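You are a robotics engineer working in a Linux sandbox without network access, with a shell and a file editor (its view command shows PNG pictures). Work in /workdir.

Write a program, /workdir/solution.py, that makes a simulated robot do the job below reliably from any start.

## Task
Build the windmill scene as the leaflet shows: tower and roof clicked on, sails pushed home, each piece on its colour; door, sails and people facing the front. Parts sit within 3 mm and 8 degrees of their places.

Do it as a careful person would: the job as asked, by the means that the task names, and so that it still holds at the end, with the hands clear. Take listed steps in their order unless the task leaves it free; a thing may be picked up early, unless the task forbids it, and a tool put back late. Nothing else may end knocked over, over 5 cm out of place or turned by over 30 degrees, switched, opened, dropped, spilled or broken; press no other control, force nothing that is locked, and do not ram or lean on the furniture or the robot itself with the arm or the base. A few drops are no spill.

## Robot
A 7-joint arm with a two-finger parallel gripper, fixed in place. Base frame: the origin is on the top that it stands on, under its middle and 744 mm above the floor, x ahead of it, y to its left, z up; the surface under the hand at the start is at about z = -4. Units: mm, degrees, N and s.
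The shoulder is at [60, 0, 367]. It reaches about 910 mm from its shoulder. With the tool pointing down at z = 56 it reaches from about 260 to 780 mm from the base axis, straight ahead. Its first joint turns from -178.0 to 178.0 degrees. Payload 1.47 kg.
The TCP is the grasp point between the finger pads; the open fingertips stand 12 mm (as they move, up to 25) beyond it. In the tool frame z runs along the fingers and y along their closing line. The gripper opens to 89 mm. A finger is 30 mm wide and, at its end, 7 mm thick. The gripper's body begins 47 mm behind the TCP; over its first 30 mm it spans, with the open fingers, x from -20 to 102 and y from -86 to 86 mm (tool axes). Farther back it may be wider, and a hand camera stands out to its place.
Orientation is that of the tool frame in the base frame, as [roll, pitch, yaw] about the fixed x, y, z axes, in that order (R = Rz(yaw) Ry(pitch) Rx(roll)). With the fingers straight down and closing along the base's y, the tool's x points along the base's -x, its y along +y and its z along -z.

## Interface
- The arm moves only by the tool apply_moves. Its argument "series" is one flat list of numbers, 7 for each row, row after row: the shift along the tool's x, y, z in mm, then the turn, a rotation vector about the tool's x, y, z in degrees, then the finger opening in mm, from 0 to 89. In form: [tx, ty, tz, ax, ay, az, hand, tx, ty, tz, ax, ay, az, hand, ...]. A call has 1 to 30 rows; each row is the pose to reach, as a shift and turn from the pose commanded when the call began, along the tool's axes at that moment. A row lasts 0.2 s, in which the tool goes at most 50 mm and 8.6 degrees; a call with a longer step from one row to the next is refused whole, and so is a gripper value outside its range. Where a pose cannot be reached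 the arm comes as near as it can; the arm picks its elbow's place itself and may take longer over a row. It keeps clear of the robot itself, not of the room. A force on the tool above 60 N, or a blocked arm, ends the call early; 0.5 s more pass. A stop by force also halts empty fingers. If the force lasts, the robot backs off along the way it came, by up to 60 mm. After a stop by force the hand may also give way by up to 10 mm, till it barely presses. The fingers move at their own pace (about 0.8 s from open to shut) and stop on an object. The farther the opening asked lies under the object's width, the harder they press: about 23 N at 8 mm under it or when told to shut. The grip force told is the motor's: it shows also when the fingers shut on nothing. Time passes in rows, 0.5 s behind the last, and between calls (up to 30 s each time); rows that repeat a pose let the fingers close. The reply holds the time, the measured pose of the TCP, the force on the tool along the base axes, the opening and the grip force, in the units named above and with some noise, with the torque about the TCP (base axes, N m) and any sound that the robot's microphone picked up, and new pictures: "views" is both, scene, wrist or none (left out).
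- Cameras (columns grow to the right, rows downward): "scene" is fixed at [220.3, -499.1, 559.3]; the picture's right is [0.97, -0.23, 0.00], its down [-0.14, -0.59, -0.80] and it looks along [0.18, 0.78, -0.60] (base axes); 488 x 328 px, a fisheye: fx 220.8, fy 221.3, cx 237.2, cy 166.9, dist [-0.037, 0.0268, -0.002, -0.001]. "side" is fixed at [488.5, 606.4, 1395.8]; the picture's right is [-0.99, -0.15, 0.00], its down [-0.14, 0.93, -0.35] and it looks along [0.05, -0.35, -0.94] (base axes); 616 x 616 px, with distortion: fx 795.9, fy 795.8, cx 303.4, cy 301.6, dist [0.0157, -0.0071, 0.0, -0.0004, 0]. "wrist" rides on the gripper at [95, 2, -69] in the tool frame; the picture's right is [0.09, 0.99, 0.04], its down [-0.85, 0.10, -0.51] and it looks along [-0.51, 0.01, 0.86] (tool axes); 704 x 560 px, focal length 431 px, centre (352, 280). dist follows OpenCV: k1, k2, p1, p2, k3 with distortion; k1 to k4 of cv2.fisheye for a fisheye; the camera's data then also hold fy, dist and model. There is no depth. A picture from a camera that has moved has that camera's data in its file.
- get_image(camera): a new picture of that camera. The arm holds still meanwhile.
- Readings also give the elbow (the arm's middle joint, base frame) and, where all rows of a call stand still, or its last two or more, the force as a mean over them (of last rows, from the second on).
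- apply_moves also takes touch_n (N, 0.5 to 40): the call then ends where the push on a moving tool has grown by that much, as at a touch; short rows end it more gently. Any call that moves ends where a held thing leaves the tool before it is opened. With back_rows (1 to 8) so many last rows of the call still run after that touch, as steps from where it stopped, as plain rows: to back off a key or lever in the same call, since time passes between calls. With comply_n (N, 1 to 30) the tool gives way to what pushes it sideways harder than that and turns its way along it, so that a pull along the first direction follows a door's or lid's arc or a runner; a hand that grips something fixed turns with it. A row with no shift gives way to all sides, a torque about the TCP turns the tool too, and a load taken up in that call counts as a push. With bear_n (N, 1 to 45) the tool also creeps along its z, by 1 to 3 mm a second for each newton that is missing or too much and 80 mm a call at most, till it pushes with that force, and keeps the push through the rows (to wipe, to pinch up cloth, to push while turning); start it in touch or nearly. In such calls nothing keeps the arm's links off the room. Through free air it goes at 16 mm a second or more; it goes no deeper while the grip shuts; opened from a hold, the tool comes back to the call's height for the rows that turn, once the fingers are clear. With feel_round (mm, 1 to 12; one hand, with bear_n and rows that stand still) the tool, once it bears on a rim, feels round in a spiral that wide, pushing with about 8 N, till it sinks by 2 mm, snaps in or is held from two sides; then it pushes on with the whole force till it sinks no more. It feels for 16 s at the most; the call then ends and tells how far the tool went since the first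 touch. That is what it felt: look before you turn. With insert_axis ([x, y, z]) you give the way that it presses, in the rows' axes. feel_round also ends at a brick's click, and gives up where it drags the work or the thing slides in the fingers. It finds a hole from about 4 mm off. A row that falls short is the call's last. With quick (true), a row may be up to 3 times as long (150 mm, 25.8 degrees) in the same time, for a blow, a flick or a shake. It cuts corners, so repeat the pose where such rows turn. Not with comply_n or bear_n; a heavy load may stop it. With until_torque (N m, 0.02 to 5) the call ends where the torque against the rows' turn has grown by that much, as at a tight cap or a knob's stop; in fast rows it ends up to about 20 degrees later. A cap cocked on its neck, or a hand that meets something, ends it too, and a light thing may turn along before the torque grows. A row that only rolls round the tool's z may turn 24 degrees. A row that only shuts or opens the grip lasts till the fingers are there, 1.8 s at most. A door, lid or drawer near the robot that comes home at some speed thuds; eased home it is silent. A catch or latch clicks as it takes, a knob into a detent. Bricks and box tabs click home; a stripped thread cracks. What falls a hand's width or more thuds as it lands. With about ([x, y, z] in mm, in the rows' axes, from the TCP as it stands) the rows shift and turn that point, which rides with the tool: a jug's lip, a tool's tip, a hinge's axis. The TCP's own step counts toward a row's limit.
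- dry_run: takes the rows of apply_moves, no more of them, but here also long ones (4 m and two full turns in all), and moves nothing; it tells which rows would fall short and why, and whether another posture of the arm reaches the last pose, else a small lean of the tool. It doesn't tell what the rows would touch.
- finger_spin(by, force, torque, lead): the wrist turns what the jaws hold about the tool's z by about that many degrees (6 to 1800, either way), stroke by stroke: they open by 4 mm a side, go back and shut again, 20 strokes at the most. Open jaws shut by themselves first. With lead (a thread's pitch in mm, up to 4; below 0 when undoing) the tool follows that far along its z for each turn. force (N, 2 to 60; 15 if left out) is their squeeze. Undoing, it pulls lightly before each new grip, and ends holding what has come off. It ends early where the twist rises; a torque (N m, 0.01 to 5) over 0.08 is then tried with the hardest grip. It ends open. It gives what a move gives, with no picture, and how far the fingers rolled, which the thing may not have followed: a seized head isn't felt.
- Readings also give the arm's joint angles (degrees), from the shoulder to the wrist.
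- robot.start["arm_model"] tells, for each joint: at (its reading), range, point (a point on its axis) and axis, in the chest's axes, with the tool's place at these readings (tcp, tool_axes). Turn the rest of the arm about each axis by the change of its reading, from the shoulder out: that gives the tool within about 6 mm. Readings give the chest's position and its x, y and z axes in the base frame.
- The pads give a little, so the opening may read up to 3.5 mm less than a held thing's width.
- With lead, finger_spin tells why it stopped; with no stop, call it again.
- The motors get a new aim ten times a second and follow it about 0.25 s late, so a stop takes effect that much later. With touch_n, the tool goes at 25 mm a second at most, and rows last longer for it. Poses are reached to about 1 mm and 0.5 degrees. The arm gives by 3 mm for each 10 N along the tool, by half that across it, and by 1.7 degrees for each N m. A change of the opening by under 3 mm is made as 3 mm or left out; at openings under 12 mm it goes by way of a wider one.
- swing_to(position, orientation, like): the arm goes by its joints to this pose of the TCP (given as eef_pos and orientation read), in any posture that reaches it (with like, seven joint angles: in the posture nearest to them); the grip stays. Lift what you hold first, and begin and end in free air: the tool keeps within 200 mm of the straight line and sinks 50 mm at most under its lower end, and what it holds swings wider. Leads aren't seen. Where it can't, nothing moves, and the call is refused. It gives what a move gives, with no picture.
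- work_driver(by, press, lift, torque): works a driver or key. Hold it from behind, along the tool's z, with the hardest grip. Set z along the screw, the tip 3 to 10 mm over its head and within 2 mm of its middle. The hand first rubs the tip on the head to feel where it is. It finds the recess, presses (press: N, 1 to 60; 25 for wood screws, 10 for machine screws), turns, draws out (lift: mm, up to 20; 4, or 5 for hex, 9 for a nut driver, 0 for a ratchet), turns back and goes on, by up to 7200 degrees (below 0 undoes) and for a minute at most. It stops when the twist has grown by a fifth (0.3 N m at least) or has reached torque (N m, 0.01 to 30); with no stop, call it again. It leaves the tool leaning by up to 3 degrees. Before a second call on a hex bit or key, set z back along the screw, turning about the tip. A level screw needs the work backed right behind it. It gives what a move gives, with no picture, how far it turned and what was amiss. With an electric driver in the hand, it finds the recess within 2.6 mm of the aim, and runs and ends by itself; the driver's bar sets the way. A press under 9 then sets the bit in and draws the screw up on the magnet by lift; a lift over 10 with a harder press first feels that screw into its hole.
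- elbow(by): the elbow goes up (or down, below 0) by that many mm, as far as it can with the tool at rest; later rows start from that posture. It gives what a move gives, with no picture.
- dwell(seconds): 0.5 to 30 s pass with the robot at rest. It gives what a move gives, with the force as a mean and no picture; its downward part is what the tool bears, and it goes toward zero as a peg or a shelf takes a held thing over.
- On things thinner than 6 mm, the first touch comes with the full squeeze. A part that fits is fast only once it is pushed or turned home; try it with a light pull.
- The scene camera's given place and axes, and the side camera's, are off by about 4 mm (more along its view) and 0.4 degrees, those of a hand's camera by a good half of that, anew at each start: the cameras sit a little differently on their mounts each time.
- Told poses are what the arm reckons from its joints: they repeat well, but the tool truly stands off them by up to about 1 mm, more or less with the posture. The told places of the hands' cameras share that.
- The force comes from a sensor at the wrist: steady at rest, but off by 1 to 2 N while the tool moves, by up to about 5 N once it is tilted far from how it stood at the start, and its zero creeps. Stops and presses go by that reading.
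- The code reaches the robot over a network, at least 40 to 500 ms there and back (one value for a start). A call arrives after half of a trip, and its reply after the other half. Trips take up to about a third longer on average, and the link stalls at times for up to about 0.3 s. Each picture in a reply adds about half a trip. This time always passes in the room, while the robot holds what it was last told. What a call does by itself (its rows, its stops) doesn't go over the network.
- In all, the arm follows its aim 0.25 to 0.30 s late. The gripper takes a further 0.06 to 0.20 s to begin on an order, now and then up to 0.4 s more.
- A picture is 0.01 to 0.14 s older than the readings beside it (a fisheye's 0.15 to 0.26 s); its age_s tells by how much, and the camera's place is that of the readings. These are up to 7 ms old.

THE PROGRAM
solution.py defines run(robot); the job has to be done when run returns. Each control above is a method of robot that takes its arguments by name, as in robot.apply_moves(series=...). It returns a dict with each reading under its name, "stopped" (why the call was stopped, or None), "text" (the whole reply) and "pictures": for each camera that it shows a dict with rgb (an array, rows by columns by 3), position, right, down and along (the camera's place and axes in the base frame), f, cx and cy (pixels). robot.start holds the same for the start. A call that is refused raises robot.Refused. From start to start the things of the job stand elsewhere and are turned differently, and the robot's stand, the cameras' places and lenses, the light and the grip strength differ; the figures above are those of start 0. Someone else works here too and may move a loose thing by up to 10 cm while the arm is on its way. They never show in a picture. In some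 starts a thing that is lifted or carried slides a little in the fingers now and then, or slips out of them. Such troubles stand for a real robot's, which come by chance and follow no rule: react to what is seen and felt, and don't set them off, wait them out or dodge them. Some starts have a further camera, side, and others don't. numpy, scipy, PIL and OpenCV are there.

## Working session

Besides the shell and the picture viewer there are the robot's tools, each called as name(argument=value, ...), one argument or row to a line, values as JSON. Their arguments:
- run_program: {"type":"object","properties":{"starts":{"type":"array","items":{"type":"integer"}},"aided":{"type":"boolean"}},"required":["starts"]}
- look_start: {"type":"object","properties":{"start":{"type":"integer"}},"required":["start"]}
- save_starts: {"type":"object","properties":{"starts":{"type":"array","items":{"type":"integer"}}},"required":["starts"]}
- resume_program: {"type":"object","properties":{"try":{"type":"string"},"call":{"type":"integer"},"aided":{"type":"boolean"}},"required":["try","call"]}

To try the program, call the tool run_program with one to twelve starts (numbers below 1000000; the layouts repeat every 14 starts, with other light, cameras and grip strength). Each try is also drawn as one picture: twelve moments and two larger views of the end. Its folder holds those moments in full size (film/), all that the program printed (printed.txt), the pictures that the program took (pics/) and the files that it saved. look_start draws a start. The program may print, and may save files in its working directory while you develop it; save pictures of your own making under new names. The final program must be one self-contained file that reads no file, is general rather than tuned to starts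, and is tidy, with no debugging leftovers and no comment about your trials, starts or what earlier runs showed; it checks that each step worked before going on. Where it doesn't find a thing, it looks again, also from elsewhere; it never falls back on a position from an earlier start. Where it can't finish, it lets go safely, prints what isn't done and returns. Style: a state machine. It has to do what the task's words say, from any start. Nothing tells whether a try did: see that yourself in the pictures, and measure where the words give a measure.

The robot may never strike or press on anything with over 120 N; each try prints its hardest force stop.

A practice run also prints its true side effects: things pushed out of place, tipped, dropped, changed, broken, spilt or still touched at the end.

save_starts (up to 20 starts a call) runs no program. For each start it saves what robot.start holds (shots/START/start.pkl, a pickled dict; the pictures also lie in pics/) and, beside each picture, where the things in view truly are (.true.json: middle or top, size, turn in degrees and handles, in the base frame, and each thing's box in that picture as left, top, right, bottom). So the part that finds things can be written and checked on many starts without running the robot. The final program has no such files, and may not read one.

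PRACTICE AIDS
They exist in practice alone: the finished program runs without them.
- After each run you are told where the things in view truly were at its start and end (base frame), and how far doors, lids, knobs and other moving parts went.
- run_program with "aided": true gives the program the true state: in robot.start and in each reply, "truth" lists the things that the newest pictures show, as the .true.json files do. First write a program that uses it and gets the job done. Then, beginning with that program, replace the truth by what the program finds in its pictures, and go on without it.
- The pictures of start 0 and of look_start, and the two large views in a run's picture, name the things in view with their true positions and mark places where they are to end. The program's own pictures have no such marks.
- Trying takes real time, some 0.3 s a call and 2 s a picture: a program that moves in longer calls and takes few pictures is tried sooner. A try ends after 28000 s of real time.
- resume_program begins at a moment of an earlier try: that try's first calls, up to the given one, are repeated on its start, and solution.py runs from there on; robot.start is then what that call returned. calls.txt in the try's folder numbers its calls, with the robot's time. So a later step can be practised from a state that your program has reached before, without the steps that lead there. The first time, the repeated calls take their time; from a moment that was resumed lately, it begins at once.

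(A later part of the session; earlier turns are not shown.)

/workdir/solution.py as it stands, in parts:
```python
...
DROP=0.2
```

```bash
cd /workdir
grep -E "MAKESHIFT|PARKED|search sails 2|measure_load sails|grip (none|cost)|gripped" runs/031_start56/log.txt | sed -n 28,62p | cut -c1-150; cd tools; N=$(awk '/== INSPECT sails/{n++} n>=8 && n<=10 && /^== /{s=$2} n>=8 && n<=9 && /^  pic/ && s!="PICK"{print $2}' ../runs/031_start56/log.txt | head -6 | xargs); python show.py 031_start56 $N part=sails size=250 next
```

```text
   grip none
   grip none
   MAKESHIFT 105 cost 13
   search sails 2 True [0.56, 0.56, 0.29, 0.27] [854.  224.5  70.1]  ERR [-0.6  0.6 -0.2] yaw -0.3 tilt 71.5/72
   grip none
   grip none
   MAKESHIFT 120 cost 13
   gripped 16.3 of 21.1
   measure_load sails 1 q 0.42 [-0.  -0.1  0.7] [ 0.  -0.  -1.4]  ERR [-0.5  0.4  0.3] yaw 0.4 tilt 71.6/72
   measure_load sails 1 q 0.26 [-8.  -0.1  0.1] [ 0.5 -4.   2.1]  ERR [-2.7  2.4  0.9] yaw 4.6 tilt 88.3/72
   PARKED tilt 160 [ 306.  -264.7   76.9]
   search sails 2 True [0.67, 0.67, 0.67, 0.43] [ 295.8 -273.5   10.6]  ERR [ 0.1 -0.   0.2] yaw 0.2 tilt 161.0/161
   grip none
   grip none
   MAKESHIFT 120 cost 10
   gripped 16.3 of 21.1
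   measure_load sails 1 q 0.41 [ 2.1  0.1 -0.1] [0.  0.1 0.7]  ERR [1.1 1.1 0.1] yaw -0.4 tilt 161.2/162
   measure_load sails 1 q 0.28 [-0.6  0.3 -0.6] [-0.6 -2.1  0.9]  ERR [ 9.9  9.6 -0.8] yaw 0.0 tilt 175.9/162
   PARKED tilt 160 [ 380.5 -440.6   76.6]
   search sails 2 True [0.66, 0.66, 0.66, 0.5] [ 400.1 -430.6   10.6]  ERR [0.2 0.5 0.2] yaw 0.3 tilt 161.1/161
   grip none
   grip none
   MAKESHIFT 135 cost 10
   gripped 8.7 of 21.1
   measure_load sails 1 q 0.74 [-1.3  0.1 -0.2] [ 0.  -1.2  0.3]  ERR [0.6 0.1 0.4] yaw 0.1 tilt 162.3/162
   PARKED tilt 160 [ 301.5 -261.1   76.5]
   search sails 2 True [0.68, 0.68, 0.68, 0.67] [ 291.9 -277.9   10.6]  ERR [0.2 0.6 0.2] yaw 0.6 tilt 161.1/161
   grip none
   grip none
   MAKESHIFT 120 cost 10
   gripped 16.3 of 21.1
   search sails 2 True [0.65, 0.63, 0.63, 0.43] [ 289.6 -275.5    9.9]  ERR [-0.3  0.4  0.9] yaw -0.2 tilt 179.8/180
   grip none
   grip none
   MAKESHIFT 135 cost 11
```

View /workdir/tmp/a.png

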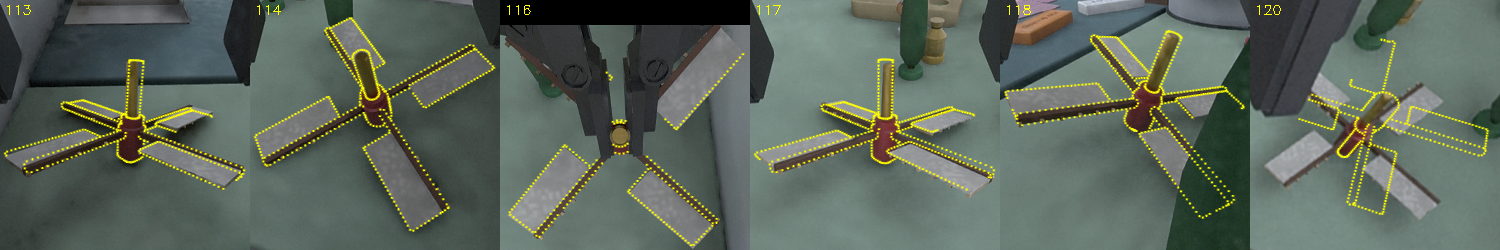

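```bash
cd /workdir && wc -l src/*.py && cat build.sh && cat src/60_job.py
```

```text
   120 src/00_head.py
    56 src/05_paint.py
   168 src/10_shape.py
   168 src/15_kit.py
   220 src/20_view.py
   414 src/30_scene.py
   171 src/40_body.py
   230 src/45_arm.py
    79 src/50_eye.py
    98 src/55_grip.py
   482 src/60_job.py
  2206 total
#!/bin/bash
cd /workdir
if [ "$1" = final ]; then cat src/*.py > solution.py; else (cat src/*.py exp/trace.py; echo "DROP=${DROP:-0}") > solution.py; fi
python -m py_compile solution.py && wc -l solution.py

# ---------------------------------------------------------------- the job

TRIES = 16                              # how often a part is gone for before it is given up
NEAR_ENOUGH, TRUE_ENOUGH = 2.6, 4.0     # how far a part just seated may be seen from its place, in mm and degrees
STILL_GOOD = 3.0, 6.0                   # the same, in the last look over the scene
RESTING, FAINT_TOUCH, LIGHT_TOUCH, FIRM_TOUCH, HARDEST_PRESS = 1.3, 1.5, 3, 6, 52      # forces in N
NUDGES = [(0, 0), (0, 0), (1.8, 0), (-1.8, 0), (0, 1.5), (0, -1.5), (3.6, 0), (-3.6, 0)]
SLIDES = [4, 8, 12, 16, 20]             # how far a part may have slid down between the pads, and how it may have swung
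SWINGS = lattice((-6, 6, 3), (0, 0, 1), (-3, 9, 3), (0, 0, 1), (-54, 54, 6), (0, 0, 1))


class State(Enum):
    MAP = auto()        # survey the table and measure the hill
    CHOOSE = auto()     # take up the next part in the leaflet's order
    SEARCH = auto()     # find what is not where it was
    INSPECT = auto()    # look closely at how the part stands
    PICK = auto()
    SHOVE = auto()      # push it out from where the fingers have no room
    PARK = auto()       # set it down in the open, as upright as can be, to be gripped anew
    SEAT = auto()
    CHECK = auto()      # look closely at how it sits
    PRESS = auto()
    TRIM = auto()       # turn the seated sails true
    REVIEW = auto()     # look over the whole scene
    RECOVER = auto()
    FINISH = auto()
    DONE = auto()


class Builder:
    """The state machine.  Each state is the method of its name, and gives the next state."""

    def __init__(self, robot):
        self.arm, self.scene = Arm(robot), Scene(Camera(robot.start))
        self.eye = Eye(self.arm, self.scene)
        self.random = np.random.default_rng(0)
        self.part = self.opening = self.way_out = self.parking = None
        self.visits, self.unfound = Counter(), set()
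        self.sense, self.excess = 0, Counter()      # the way of the last trim, and how far to overdo one each way

    def run(self):
        state = State.MAP
        while state is not State.DONE:
            self.visits[state] += 1
            try:
                state = getattr(self, state.name.lower())()
            except (Setback, self.arm.robot.Refused) as setback:
                print(f"{state.name.lower()}: {setback}")
                state = State.RECOVER if self.visits[State.RECOVER] < 40 else State.FINISH

    def map(self):
        arm, scene, start = self.arm, self.scene, origin(pose_in(self.arm.robot.start))
        if self.visits[State.MAP] > 3:
            return State.FINISH
        outward = (origin(arm.pose) - arm.chain.shoulder) * [1, 1, 0]
        arm.move_by((400 - arm.pose[2, 3]) * Z - unit(outward) * max(0, norm(outward) - 380))
        views = self.eye.survey(13 * (self.visits[State.MAP] - 1))
        scene.camera.balance(views, start)
        scene.hill.set_loose(scene.find_hill(views))
        if scene.measure_hill(views, (16, 8, 4, 2)) < FOUND:
            scene.hill.pose = None
            raise Setback("the hill was not found")
        scene.map_table(views)
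        scene.lay_out_parts()
        scene.search(scene.parts[0], views)
        scene.camera.learn_cast(views, scene.known())
        for part in scene.parts:
            scene.search(part, views)
        scene.map_clutter(views)
        close = []
        for outlook in (OVERHEAD, ACROSS, ACROSS, DETAIL, DETAIL):
            close += self.eye.look(scene.hill.middle, scene.hill, outlook, close)
        scene.measure_hill(close or views, (10, 5, 3, 2))
        scene.lay_out_parts()
        return State.CHOOSE

    def choose(self):
        scene = self.scene
        if not scene.parts:
            return State.MAP
        wanted = [part for part in scene.parts if not part.done and part.tries < TRIES and scene.can_take(part)]
        if not wanted:
            return State.REVIEW
        self.part = wanted[0]
        self.part.tries += 1
        if self.part.lost or scene.lost() - self.unfound:
            return State.SEARCH
        return State.CHECK if self.part.seated else State.INSPECT

    def search(self):
        scene, views = self.scene, self.eye.survey(self.random.uniform(-15, 15))
        scene.search_hill(views)
        for part in scene.parts:
            if part.lost and not part.seated:
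                scene.search(part, views)
            if part.lost:
                self.search_closely(part, views)
        self.unfound = scene.lost()
        scene.map_clutter(views)
        return State.CHOOSE

    def search_closely(self, part, survey):
        """Looks round the place where a part was last known to be.  The loose parts there may have moved too."""
        scene, views = self.scene, []
        place = scene.hill.middle if part.pose is None else part.middle
        for outlook in (OVERHEAD, OVERHEAD, ACROSS, ACROSS):
            views += self.eye.look(place, part, outlook, views)
        for other in scene.neighbours(part):
            if not other.seated and norm(other.middle - place) < 80:
                scene.search(other, views)
        if not (part.seated and scene.measure_seated(part, views)):
            scene.search(part, views + survey * part.seated)

    def inspect(self):
        scene, part, views = self.scene, self.part, []
        place, standing = part.middle, tilt_of(part.pose) < 15
        side = bearing(rotate(part.pose, -Y if standing else Z)) if part.kind.marks or not standing else None
        for _ in range(2):
            views += self.look_at(part, views, None if views else side)
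        if not scene.search(part, views) or norm(part.middle - place) > 25:
            part.lose()
            return State.CHOOSE
        if part.seated:
            return State.CHECK
        if PAINT["water"] in part.kind.paints:
            scene.find_top(part, views)
        part.front_seen = self.seek_front(part, views)
        return State.PICK

    def seek_front(self, part, views):
        """Adds views from round a standing part till one faces its front.  Tells whether its turn is known."""
        if not part.kind.marks:
            return True
        side = None
        for _ in range(4 if tilt_of(part.pose) < 15 else 0):
            side = yaw_of(part.pose) - 90 if self.scene.find_front(part, views) else None
            sides = np.array([bearing(origin(view.pose) - part.middle) for view in views])
            if side is not None and abs(wrap(sides - side)).min() < 55:
                break
            views += self.look_at(part, views, side)
        return side is not None

    def look_at(self, part, earlier, side):
        views = self.eye.look(part.middle, part, CLOSE, earlier, side)
        if part.lost:
            raise Setback(f"the {part.name} is no longer where it was")
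        return views

    def pick(self):
        arm, scene, part, kind = self.arm, self.scene, self.part, self.part.kind
        lift = rotate(scene.goal(part), STANDOFF * Z) if part.seated else STANDOFF * Z
        grip, after = self.plan_pick(lift)
        if grip is NO_GRIP:
            return State.CHOOSE if part.seated else State.SHOVE
        self.opening = grip.width + PLAY
        arm.narrow_fingers(self.opening)
        self.come_to(shift(lift) @ part.pose @ grip.pose, grip.joints)
        arm.set_fingers(self.opening)
        self.confirm_place(self.eye.snap())
        arm.reach(shift(0.85 * lift) @ part.pose @ grip.pose)
        arm.reach(part.pose @ grip.pose, CAREFUL, FIRM_TOUCH)
        arm.set_fingers(0)
        if not (grip.width - 8 if after is State.SEAT else 5) < arm.width < grip.width + 6:
            arm.set_fingers(self.opening)
            raise Setback(f"the fingers did not close on the {part.name}")
        held = inverse(arm.pose) @ part.pose
        arm.load = Load(shift(-carry(held, kind.middle)[1] * Y) @ held, kind.boxes, arm.width)
        part.set_loose(None)
        arm.move_by(0.3 * lift, CAREFUL)
        self.withdraw()
        return after

    def plan_pick(self, lift):
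        """A grip for the part, and whether it goes straight to its seat with it or is first set down on the table."""
        scene, part = self.scene, self.part
        best_of = partial(choose_grip, self.arm, scene, part, lift, self.random)
        direct = best_of(proper_grips, scene.goal(part), part.kind.period) if part.front_seen else NO_GRIP
        if direct.cost < (np.inf if part.tries > 1 else 12):
            return direct, State.SEAT
        self.parking = shift(scene.parking_place(part.middle))
        detour = best_of(proper_grips, self.parking)
        if detour is NO_GRIP and not part.seated and tilt_of(part.pose) > 15:
            detour = best_of(makeshift_grips)
        return (direct, State.SEAT) if direct.cost < detour.cost + 4 else (detour, State.PARK)

    def shove(self):
        arm, part = self.arm, self.part
        shove = choose_shove(arm, self.scene, part, self.random)
        if shove.cost == np.inf:
            part.tries += TRIES // 4
            raise Setback(f"there is no room to get at the {part.name}")
        arm.narrow_fingers(0)
        self.come_to(shove.pose @ shift(-STANDOFF * Z), shove.joints)
        self.confirm_place(self.eye.snap())
        arm.reach(shove.pose, CAREFUL, LIGHT_TOUCH)
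        arm.move_by(shove.stroke, CREEP, touch=LIGHT_TOUCH)
        part.set_loose(arm.pose @ inverse(shove.pose) @ part.pose)
        arm.slide(shove.pose, CAREFUL)
        self.withdraw()
        return State.CHOOSE

    def confirm_place(self, view):
        """A last look before gripping."""
        part = self.part
        if not part.lost:
            pose, quality = sight(part.shape, self.scene.unhidden([view], part, part.middle), part.pose,
                                  shift(part.middle), [2, 2, FIXED, FIXED, FIXED, FIXED], (8, 4, 2))
            if quality > CONFIRMED and norm(origin(pose) - origin(part.pose)) < 3.5:
                part.pose = pose
                return
        raise Setback(f"the {part.name} is no longer where it was")

    def come_to(self, standoff, joints):
        if not self.arm.travel(standoff, joints, self.scene.obstacles()):
            raise Setback("there is no clear way for the arm")
        self.way_out = standoff

    def bring_over(self, axis, goals, dislike=0):
        """Carries the held part to the standoff of the handiest of some goals, and gives that one."""
        arm, lift = self.arm, STANDOFF * axis
        tools = goals @ inverse(arm.load.pose)
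        joints, cost = arm.appraise(tools, lift, self.scene.obstacles(), self.opening)
        best = np.argmin(cost + leaning(tools) + dislike)
        if cost[best] == np.inf:
            raise Setback(f"the {self.part.name} can't be put down as it is held")
        self.come_to(shift(lift) @ tools[best], joints[best])
        return goals[best]

    def measure_load(self, view, spread):
        """Finds how the part sits in the fingers.  The spread goes across the pads, between them and along its axis."""
        kind, load = self.part.kind, self.arm.load
        pose, between = view.tool @ load.pose, rotate(view.tool, Y)
        pinch = shift(kind.middle) @ turn(Z, bearing(load.pose[1, :3]) + 90)
        found = sight(kind.shape, [view], pose, pose @ pinch, spread, (8, 4, 2))
        if found.quality < FOUND:
            pads, lever = view.tool @ shift((fingertip(load.width) - 8) * Z), min(0.15 + tilt_of(pose) / 100, 1)
            swung = twisted(pose, SWINGS * [1, 1, 1, 1, lever, 1], pads)
            swung = swung[resemblance(kind.shape, [view], swung).argmax()]
            other = max(sight(kind.shape, [view], swung, swung @ pinch, [3, 1, 3, 1, 4, 4], (12, 8, 4, 2)),
                        *(sight(kind.shape, [view], slid, slid @ pinch, spread, (8, 4, 2))
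                          for slid in shift(np.outer(SLIDES, between * between[2] - Z)) @ pose), key=quality_of)
            if other.quality > 1.25 * max(found.quality, CONFIRMED):
                found = other
        if found.quality > CONFIRMED:
            self.arm.load = load._replace(pose=inverse(view.tool) @ found.pose)

    def park(self):
        arm, scene = self.arm, self.scene
        self.measure_load(self.eye.snap(), self.part.kind.slack)
        place, self.parking = self.parking, None
        if place is None:
            place = shift(scene.parking_place(origin(arm.pose) + self.random.normal(0, 100, 3)))
        goal = self.bring_over(Z, *self.ways_to_park(place))
        if arm.slide(shift(40 * Z) @ goal @ inverse(arm.load.pose), CAREFUL, 2, LIGHT_TOUCH):
            arm.move_by(-55 * Z, CREEP, touch=LIGHT_TOUCH)
        if tilt_of(goal) > 15:
            self.way_out = arm.pose @ shift(-STANDOFF * Z)
        self.let_go()
        return State.CHOOSE

    def ways_to_park(self, place):
        """The poses in which the held part could be left at a place, and the dislike of each.

        Best it stands.  Else it lies so that a leaning hand gets at its top, or is left as it hangs.
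        """
        arm, kind = self.arm, self.part.kind
        standing = place @ turn(Z, yaw_of(self.scene.hill.pose) + SPINS)
        next_grips = standing @ shift(50 * Z) @ turn(Y, 220)
        awkward = np.minimum(arm.appraise(next_grips, 0 * Z, self.scene.obstacles(), self.opening)[1], 20)
        hanging = kind.grounded(turn(X, 180) @ arm.load.pose)
        ways = [(standing, abs(wrap(SPINS)) / 90), (standing @ hanging, awkward + 300)]
        for tilt in kind.tilts[1:]:
            lying = kind.grounded(turn(Y, tilt) @ turn(Z, -bearing(arm.load.pose[2, :3])))
            ways.append((standing @ shift(4 * Z) @ lying, awkward + 20 + tilt))
        return [np.concatenate(column) for column in zip(*ways)]

    def let_go(self):
        arm, part = self.arm, self.part
        part.pose, arm.load = arm.pose @ arm.load.pose, None
        arm.set_fingers(self.opening)
        self.withdraw()

    def withdraw(self):
        if self.way_out is not None:
            way_out, self.way_out = self.way_out, None
            if not self.arm.slide(way_out):
                self.arm.slide(way_out)

    def seat(self):
        arm, scene, part, kind = self.arm, self.scene, self.part, self.part.kind
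        self.bring_over(self.axis(), part.alike(scene.goal(part)))
        views, clicks = self.take_aim([]), arm.clicks
        for nudge in NUDGES:
            arm.reach(self.aim(kind.sunk + 14))
            self.take_aim(views)
            arm.reach(self.aim(kind.sunk + 4, nudge), CAREFUL)
            views, free_force = [], arm.force
            if self.lower_in(free_force) if self.axis()[2] > 0.5 else self.push_in(free_force):
                break
            arm.move_by((kind.sunk + 6 - min(self.shortfall(), kind.sunk)) * self.axis(), CAREFUL)
        else:
            scene.hill.lose()
            part.host.done = False
            raise Setback(f"the {part.name} does not go in")
        part.seated, part.clicked = True, arm.clicks > clicks
        arm.relax(self.axis(), free_force + RESTING * Z)
        self.let_go()
        return State.CHECK

    def lower_in(self, free_force):
        """Lowers the held part into its seat, feeling round if it meets the rim.  Tells whether it went in."""
        arm, sunk = self.arm, self.part.kind.sunk
        limit = min(sunk / 2 + 0.3, 6)
        for _ in range(2):
            if self.shortfall() > limit and (arm.force - free_force)[2] < FAINT_TOUCH:
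                arm.move_by(-(self.shortfall() + 5) * Z, CREEP, touch=LIGHT_TOUCH)
        felt_in = self.shortfall() > limit and arm.feel_round(-Z, LIGHT_TOUCH)
        if felt_in or self.shortfall() <= limit:
            return True
        arm.load = arm.load._replace(pose=arm.load.pose @ shift(np.clip(sunk - self.shortfall(), -3, 3) * Z))
        self.measure_load(self.eye.snap(), [2, 1, FIXED, FIXED, 2, 2])
        return False

    def push_in(self, free_force):
        """Pushes the held part level into its seat, so lightly that the hill stays put.  Tells whether it went home."""
        arm, stuck = self.arm, 0
        for _ in range(16):
            before = self.shortfall()
            free = arm.move_by(-min(before + 7, 16) * self.axis(), CREEP / 2, touch=FAINT_TOUCH)
            stuck = stuck + 1 if before - self.shortfall() < 2.8 else 0
            if self.shortfall() < -5 or stuck > (0 if self.shortfall() < 5 else 2):
                break
            if not free:
                arm.pause()
                aside = arm.give_way(self.axis(), free_force)
                arm.move_by(0.7 * aside / max(norm(aside), 0.06) + 1.5 * self.axis(), rest=1)
        return self.shortfall() < 5

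    def axis(self):
        """The way out of the part's seat."""
        return rotate(self.scene.goal(self.part), Z)

    def aim(self, clearance, nudge=(0, 0)):
        """The tool's pose that holds the part so far short of its place, nudged across and between the pads."""
        load = self.arm.load
        between = unit(load.pose[1, :3] * [1, 1, 0])
        offset = clearance * Z + nudge[0] * np.cross(between, Z) + nudge[1] * between
        return self.scene.goal(self.part, self.arm.pose @ load.pose) @ shift(offset) @ inverse(load.pose)

    def shortfall(self):
        """How far the held part still has to go into its seat."""
        return (origin(self.arm.pose) - origin(self.aim(0))) @ self.axis()

    def take_aim(self, earlier):
        """Measures the held part and its seat in a new picture.  Gives the views of the seat."""
        view = self.eye.snap()
        self.measure_load(view, self.part.kind.slack)
        views = earlier + [view.behind([(self.part.kind.shape, view.tool @ self.arm.load.pose)])]
        self.confirm_host(self.part.host, views)
        return views

    def confirm_host(self, host, views):
        if not self.scene.refit(host, views):
            self.scene.hill.lose()
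            raise Setback("the hill is no longer where it was")

    def check(self):
        part, views = self.part, []
        front = yaw_of(self.scene.hill.pose) - 90
        for _ in range(2):
            views += self.look_at(part, views, None if part.kind.period == ROUND else front)
        self.confirm_host(part.host, views)
        if not self.scene.measure_seated(part, views):
            part.lose()
            raise Setback(f"the {part.name} is not in its place")
        part.front_seen = part.clicked or self.seek_front(part, views) or not part.kind.press
        good = part.clicked or (part.front_seen and self.scene.sits_well(part, NEAR_ENOUGH, TRUE_ENOUGH))
        if not good and part.tries < TRIES:
            part.tries += 1
            return State.TRIM if part.kind.spins and self.scene.sits_well(part, NEAR_ENOUGH, 90) else State.PICK
        if part.kind.press and not part.clicked:
            return State.PRESS
        part.done = True
        return State.CHOOSE

    def press(self):
        arm, part = self.arm, self.part
        height, opening = part.kind.press
        pitches = np.array([pitch for pitch in PITCHES if abs(pitch) <= 30])
        tools = np.vstack([upright(part.pose) @ pinches(height, p, 13 * np.sign(p), opening) for p in pitches])
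        joints, cost = arm.appraise(tools, 50 * Z, self.scene.obstacles(part), opening)
        best = np.argmin(cost + abs(pitches).repeat(len(SPINS)) / 2 + abs(joints - arm.joints).max(1) / 150)
        if cost[best] == np.inf:
            raise Setback(f"there is no room to press the {part.name}")
        arm.narrow_fingers(opening)
        self.come_to(shift(50 * Z) @ tools[best], joints[best])
        arm.set_fingers(opening)
        self.confirm_host(part, [self.eye.snap()])
        arm.reach(shift(12 * Z) @ tools[best])
        part.clicked = self.bear_down()
        self.withdraw()
        if not part.clicked:
            raise Setback(f"the {part.name} did not click")
        return State.CHECK

    def bear_down(self):
        """Presses ever harder, and keeps the push straight as the arm bends.  Tells whether a click was heard."""
        arm, free_force, clicks, drift = self.arm, self.arm.force, self.arm.clicks, 0
        arm.move_by(-24 * Z, CREEP, touch=LIGHT_TOUCH)
        for _ in range(24):
            if arm.clicks > clicks or (arm.force - free_force)[2] > HARDEST_PRESS:
                break
            aside = arm.give_way(Z, free_force)
            drift = np.clip(drift + aside / 3, -0.8, 0.8)
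            arm.move_by(drift + aside - 2 * Z, rest=1)
        return arm.clicks > clicks

    def trim(self):
        """Pushes a sail down with the fingertips; farther or less far, as the last stroke that way turned out."""
        arm, scene, part = self.arm, self.scene, self.part
        error = yaw_of(inverse(scene.goal(part, part.pose)) @ part.pose)
        self.excess[self.sense] += 0.4 * min(self.sense * error, 10)
        self.sense = np.sign(error)
        true = part.pose @ turn(Z, -error - self.sense * max(self.excess[self.sense], -2))
        rim, rim_now = (carry(pose, part.shape.edges.middle) for pose in (true, part.pose))
        corner = rim[np.where(rim_now[:, 2] > rim[:, 2], rim[:, 2], -np.inf).argmax()]
        ends, askew = shift(corner) @ pinches(0, 0, 0, 0), part.pose @ inverse(true)
        joints, cost = arm.appraise(askew @ ends, rotate(askew, 50 * Z), scene.obstacles(part), 0)
        best = np.argmin(cost + abs(joints - arm.joints).max(1) / 150)
        if cost[best] == np.inf:
            return State.PICK
        arm.narrow_fingers(0)
        self.come_to(askew @ shift(50 * Z) @ ends[best], joints[best])
        self.confirm_host(part.host, [self.eye.snap()])
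        arm.reach(askew @ shift(8 * Z) @ ends[best])
        arm.slide(ends[best], CREEP, 2, FIRM_TOUCH)
        self.withdraw()
        part.pose = true
        return State.CHECK

    def review(self):
        scene, views, self.sense = self.scene, [], 0
        front = yaw_of(scene.hill.pose) - 90
        for outlook, side in ((ACROSS, front - 40), (ACROSS, front + 40), (OVERHEAD, front), (ACROSS, front + 180)):
            views += self.eye.look(scene.hill.middle + 50 * Z, scene.hill, outlook, views, side)
        self.confirm_host(scene.hill, views)
        for part in scene.parts:
            part.done = part.done and scene.measure_seated(part, views) and scene.sits_well(part, *STILL_GOOD)
            part.tries = min(part.tries, TRIES - 5)
        again = self.visits[State.REVIEW] < 4 and not all(part.done for part in scene.parts)
        return State.CHOOSE if again else State.FINISH

    def recover(self):
        arm = self.arm
        if arm.load and not arm.holds():
            arm.load, self.part.pose = None, shift([*origin(arm.pose)[:2], self.scene.ground(origin(arm.pose))])
            self.part.lose()
            arm.set_fingers(self.opening)
        self.withdraw()
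        if arm.load and self.scene.obstacles().gaps([arm.pose @ arm.load.pose], arm.load.boxes) < 5:
            arm.move_by(30 * Z, CAREFUL, touch=FIRM_TOUCH)
        return State.PARK if arm.load else State.CHOOSE

    def finish(self):
        arm = self.arm
        try:
            if arm.load:
                arm.move_by((self.scene.table - arm.pose[2, 3]) * Z, CAREFUL, touch=LIGHT_TOUCH)
                self.way_out = shift(STANDOFF * Z) @ arm.pose
                self.let_go()
            joints = np.array([arm.joints[0], -30, 0, 110, 0, 70, 0])
            arm.travel(arm.chain.poses(joints[None])[0], joints, self.scene.obstacles())
        except Setback as setback:
            print(f"finish: {setback}")
        undone = [part.name for part in self.scene.parts or [self.scene.hill] if not part.done]
        print(f"Not done: {', '.join(undone)}." if undone else "The scene is built.")
        return State.DONE


def run(robot):
    Builder(robot).run()
```

```bash
cd /workdir && cat src/55_grip.py
```

```text
# ---------------------------------------------------------------- gripping

STANDOFF = 90           # the length of the straight way to a part or its place, and back
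PLAY = 12               # how much wider than a part the fingers open
PITCHES = (-75, -60, -45, -30, -17, -8, 0, 8, 17, 30, 45, 60, 75)

Style = namedtuple("Style", "poses dislikes width")         # tool poses all round a part, in its frame
Grip = namedtuple("Grip", "cost pose joints width")
Shove = namedtuple("Shove", "cost pose joints stroke")
NO_GRIP = Grip(np.inf, None, None, None)


def pinches(height, pitch, aside, opening):
    """Tool poses all round a part, whose axis crosses the fingertips' edge at a height, so far aside its middle."""
    return shift(height * Z) @ turn(Z, SPINS) @ turn(Y, pitch) @ turn(X, 180) @ shift([-aside, 0, -fingertip(opening)])


def proper_grips(kind):
    """The ways to hold a part with its foot free."""
    askew = abs(wrap(SPINS, 180))
    for (rank, (height, leeway)), pitch in product(enumerate(kind.holds), PITCHES):
        amiss = np.where(askew > leeway, np.inf, 0.3 * askew / leeway * (len(kind.marks) > 0))
        deepest = 15 * np.sin(np.radians(pitch))
        for aside in [deepest] + [edge for edge in (-9, 0, 9) if abs(edge - deepest) > 4.5]:
            dislike = 1.5 * rank + abs(aside - deepest) / 12 + ((pitch - 3) / 45) ** 2
            yield Style(pinches(height, pitch, aside, kind.width), dislike + amiss, kind.width)


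def makeshift_grips(kind):
    """The ways to fetch a fallen part anyhow: across it, best from the side of its top, or by its ends."""
    ones = np.ones(len(SPINS))
    for (rank, share), pitch, side, depth in product(enumerate((0.42, 0.2, 0.65)), range(45, 181, 15), (1, -1), (4, 1)):
        poses = pinches(share * kind.height, side * pitch, 0, kind.width) @ shift(depth * Z)
        yield Style(poses, (2 * rank + pitch / 15 + 4 - depth) * ones, kind.width)
    for side, aside in product((90, -90), (0, 9, -9)) if kind.height + PLAY < WIDE_OPEN else ():
        poses = shift(kind.height / 2 * Z) @ turn(Z, SPINS) @ turn(X, side)
        yield Style(poses @ shift([aside, 0, 6 - fingertip(kind.height)]), (9 + abs(aside) / 6) * ones, kind.height)


def choose_grip(arm, scene, part, lift, random, styles, goal=None, period=ROUND):
    """The best grip that suits both where a part is and its goal, which may be turned by any number of periods."""
    obstacles, itself, best = scene.obstacles(part), Obstacles(part.kind.hull, -np.inf), NO_GRIP
    for poses, dislikes, width in sorted(styles(part.kind), key=lambda style: style.dislikes.min()):
        if dislikes.min() + 0.5 > best.cost:
            break
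        tools = part.pose @ poses
        cost = dislikes + crowding(itself.gaps(poses, HAND), 2) + (rotate(tools, Y) @ unit(lift) / 0.15) ** 2
        if part.tries > 2:
            cost += 2 * random.random(len(SPINS))
        cost[itself.gaps(poses, finger_boxes(width + 6)) < 0.5] = np.inf
        if goal is None:
            cost += leaning(tools)
        elif cost.min() < best.cost:
            putting = arm.appraise(goal @ poses, rotate(goal, STANDOFF * Z), obstacles, width + PLAY)[1]
            putting += leaning(goal @ poses)
            cost += np.resize(putting.reshape(-1, period // SPIN_STEP).min(0), len(SPINS))
        if cost.min() < best.cost:
            joints, taking = arm.appraise(tools, lift, obstacles, width + PLAY)
            cost += taking
            if cost.min() < best.cost:
                best = Grip(cost.min(), poses[cost.argmin()], joints[cost.argmin()], width)
    return best


def shove_strokes(scene, part):
    """The strokes by which a hemmed-in part could be pushed, and the dislike of each: more room is better."""
    points, strokes = scene.points(part), np.vstack([length * heading(SPINS) for length in (30, 60)])
    others = Obstacles(points[points[:, 2] > part.points[:, 2].min() + 7], -np.inf)
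    gaps = np.array([others.gaps(shift(step / 6 * strokes) @ part.pose, part.kind.boxes) for step in range(7)])
    ends = part.middle + strokes
    room = others.gaps(shift(ends), [(-45, 45, -45, 45, -45, 200, 45)])
    fine = (gaps.min(0) > np.minimum(gaps[0] - 1.5, 2)) & scene.open[cell_at(ends + 50 * unit(strokes))]
    return strokes[fine], (((norm(ends) - HANDY_REACH) / 90) ** 2 - room / 5)[fine]


def choose_shove(arm, scene, part, random):
    """Where the shut fingertips can be set down behind a part, and the stroke that pushes it toward the open."""
    azimuth, lean, roll = lattice((0, 330, 30), (0, 56, 28), (0, 270, 90)).T
    tips = turn(Z, azimuth) @ turn(Y, 180 - lean) @ turn(Z, roll) @ shift(-fingertip(0) * Z)
    tips = shift(np.outer(part.points[:, 2].min() + 6 - lowest(tips, finger_boxes(0)), Z)) @ tips
    itself, everything, others = Obstacles(part.points, -np.inf), scene.obstacles(), scene.obstacles(part)
    options = [(dislike + 8 * abs(share - 0.45) + random.random(), stroke, share)
               for stroke, dislike in zip(*shove_strokes(scene, part)) for share in (0.45, 0.1, 0.8)]
    best = Shove(np.inf, None, None, None)
    for dislike, stroke, share in sorted(options, key=lambda option: option[0]):
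        if dislike + 3 > best.cost:
            break
        point = carry(part.pose, share * part.kind.height * Z) * [1, 1, 0]
        behind = shift(point - np.outer(range(15, 90, 5), unit(stroke)))[:, None] @ tips
        free = itself.gaps(behind.reshape(-1, 4, 4), finger_boxes(0)).reshape(len(behind), -1) > 3
        poses = behind[free.argmax(0), np.arange(len(tips))]
        joints, cost = arm.appraise(poses, -STANDOFF * poses[:, :3, 2], everything, 0)
        if cost.min() < np.inf:
            cost += dislike + leaning(poses) + arm.appraise(poses, stroke, others, 0)[1]
        if cost.min() < best.cost:
            best = Shove(cost.min(), poses[cost.argmin()], joints[cost.argmin()], stroke)
    return best
```

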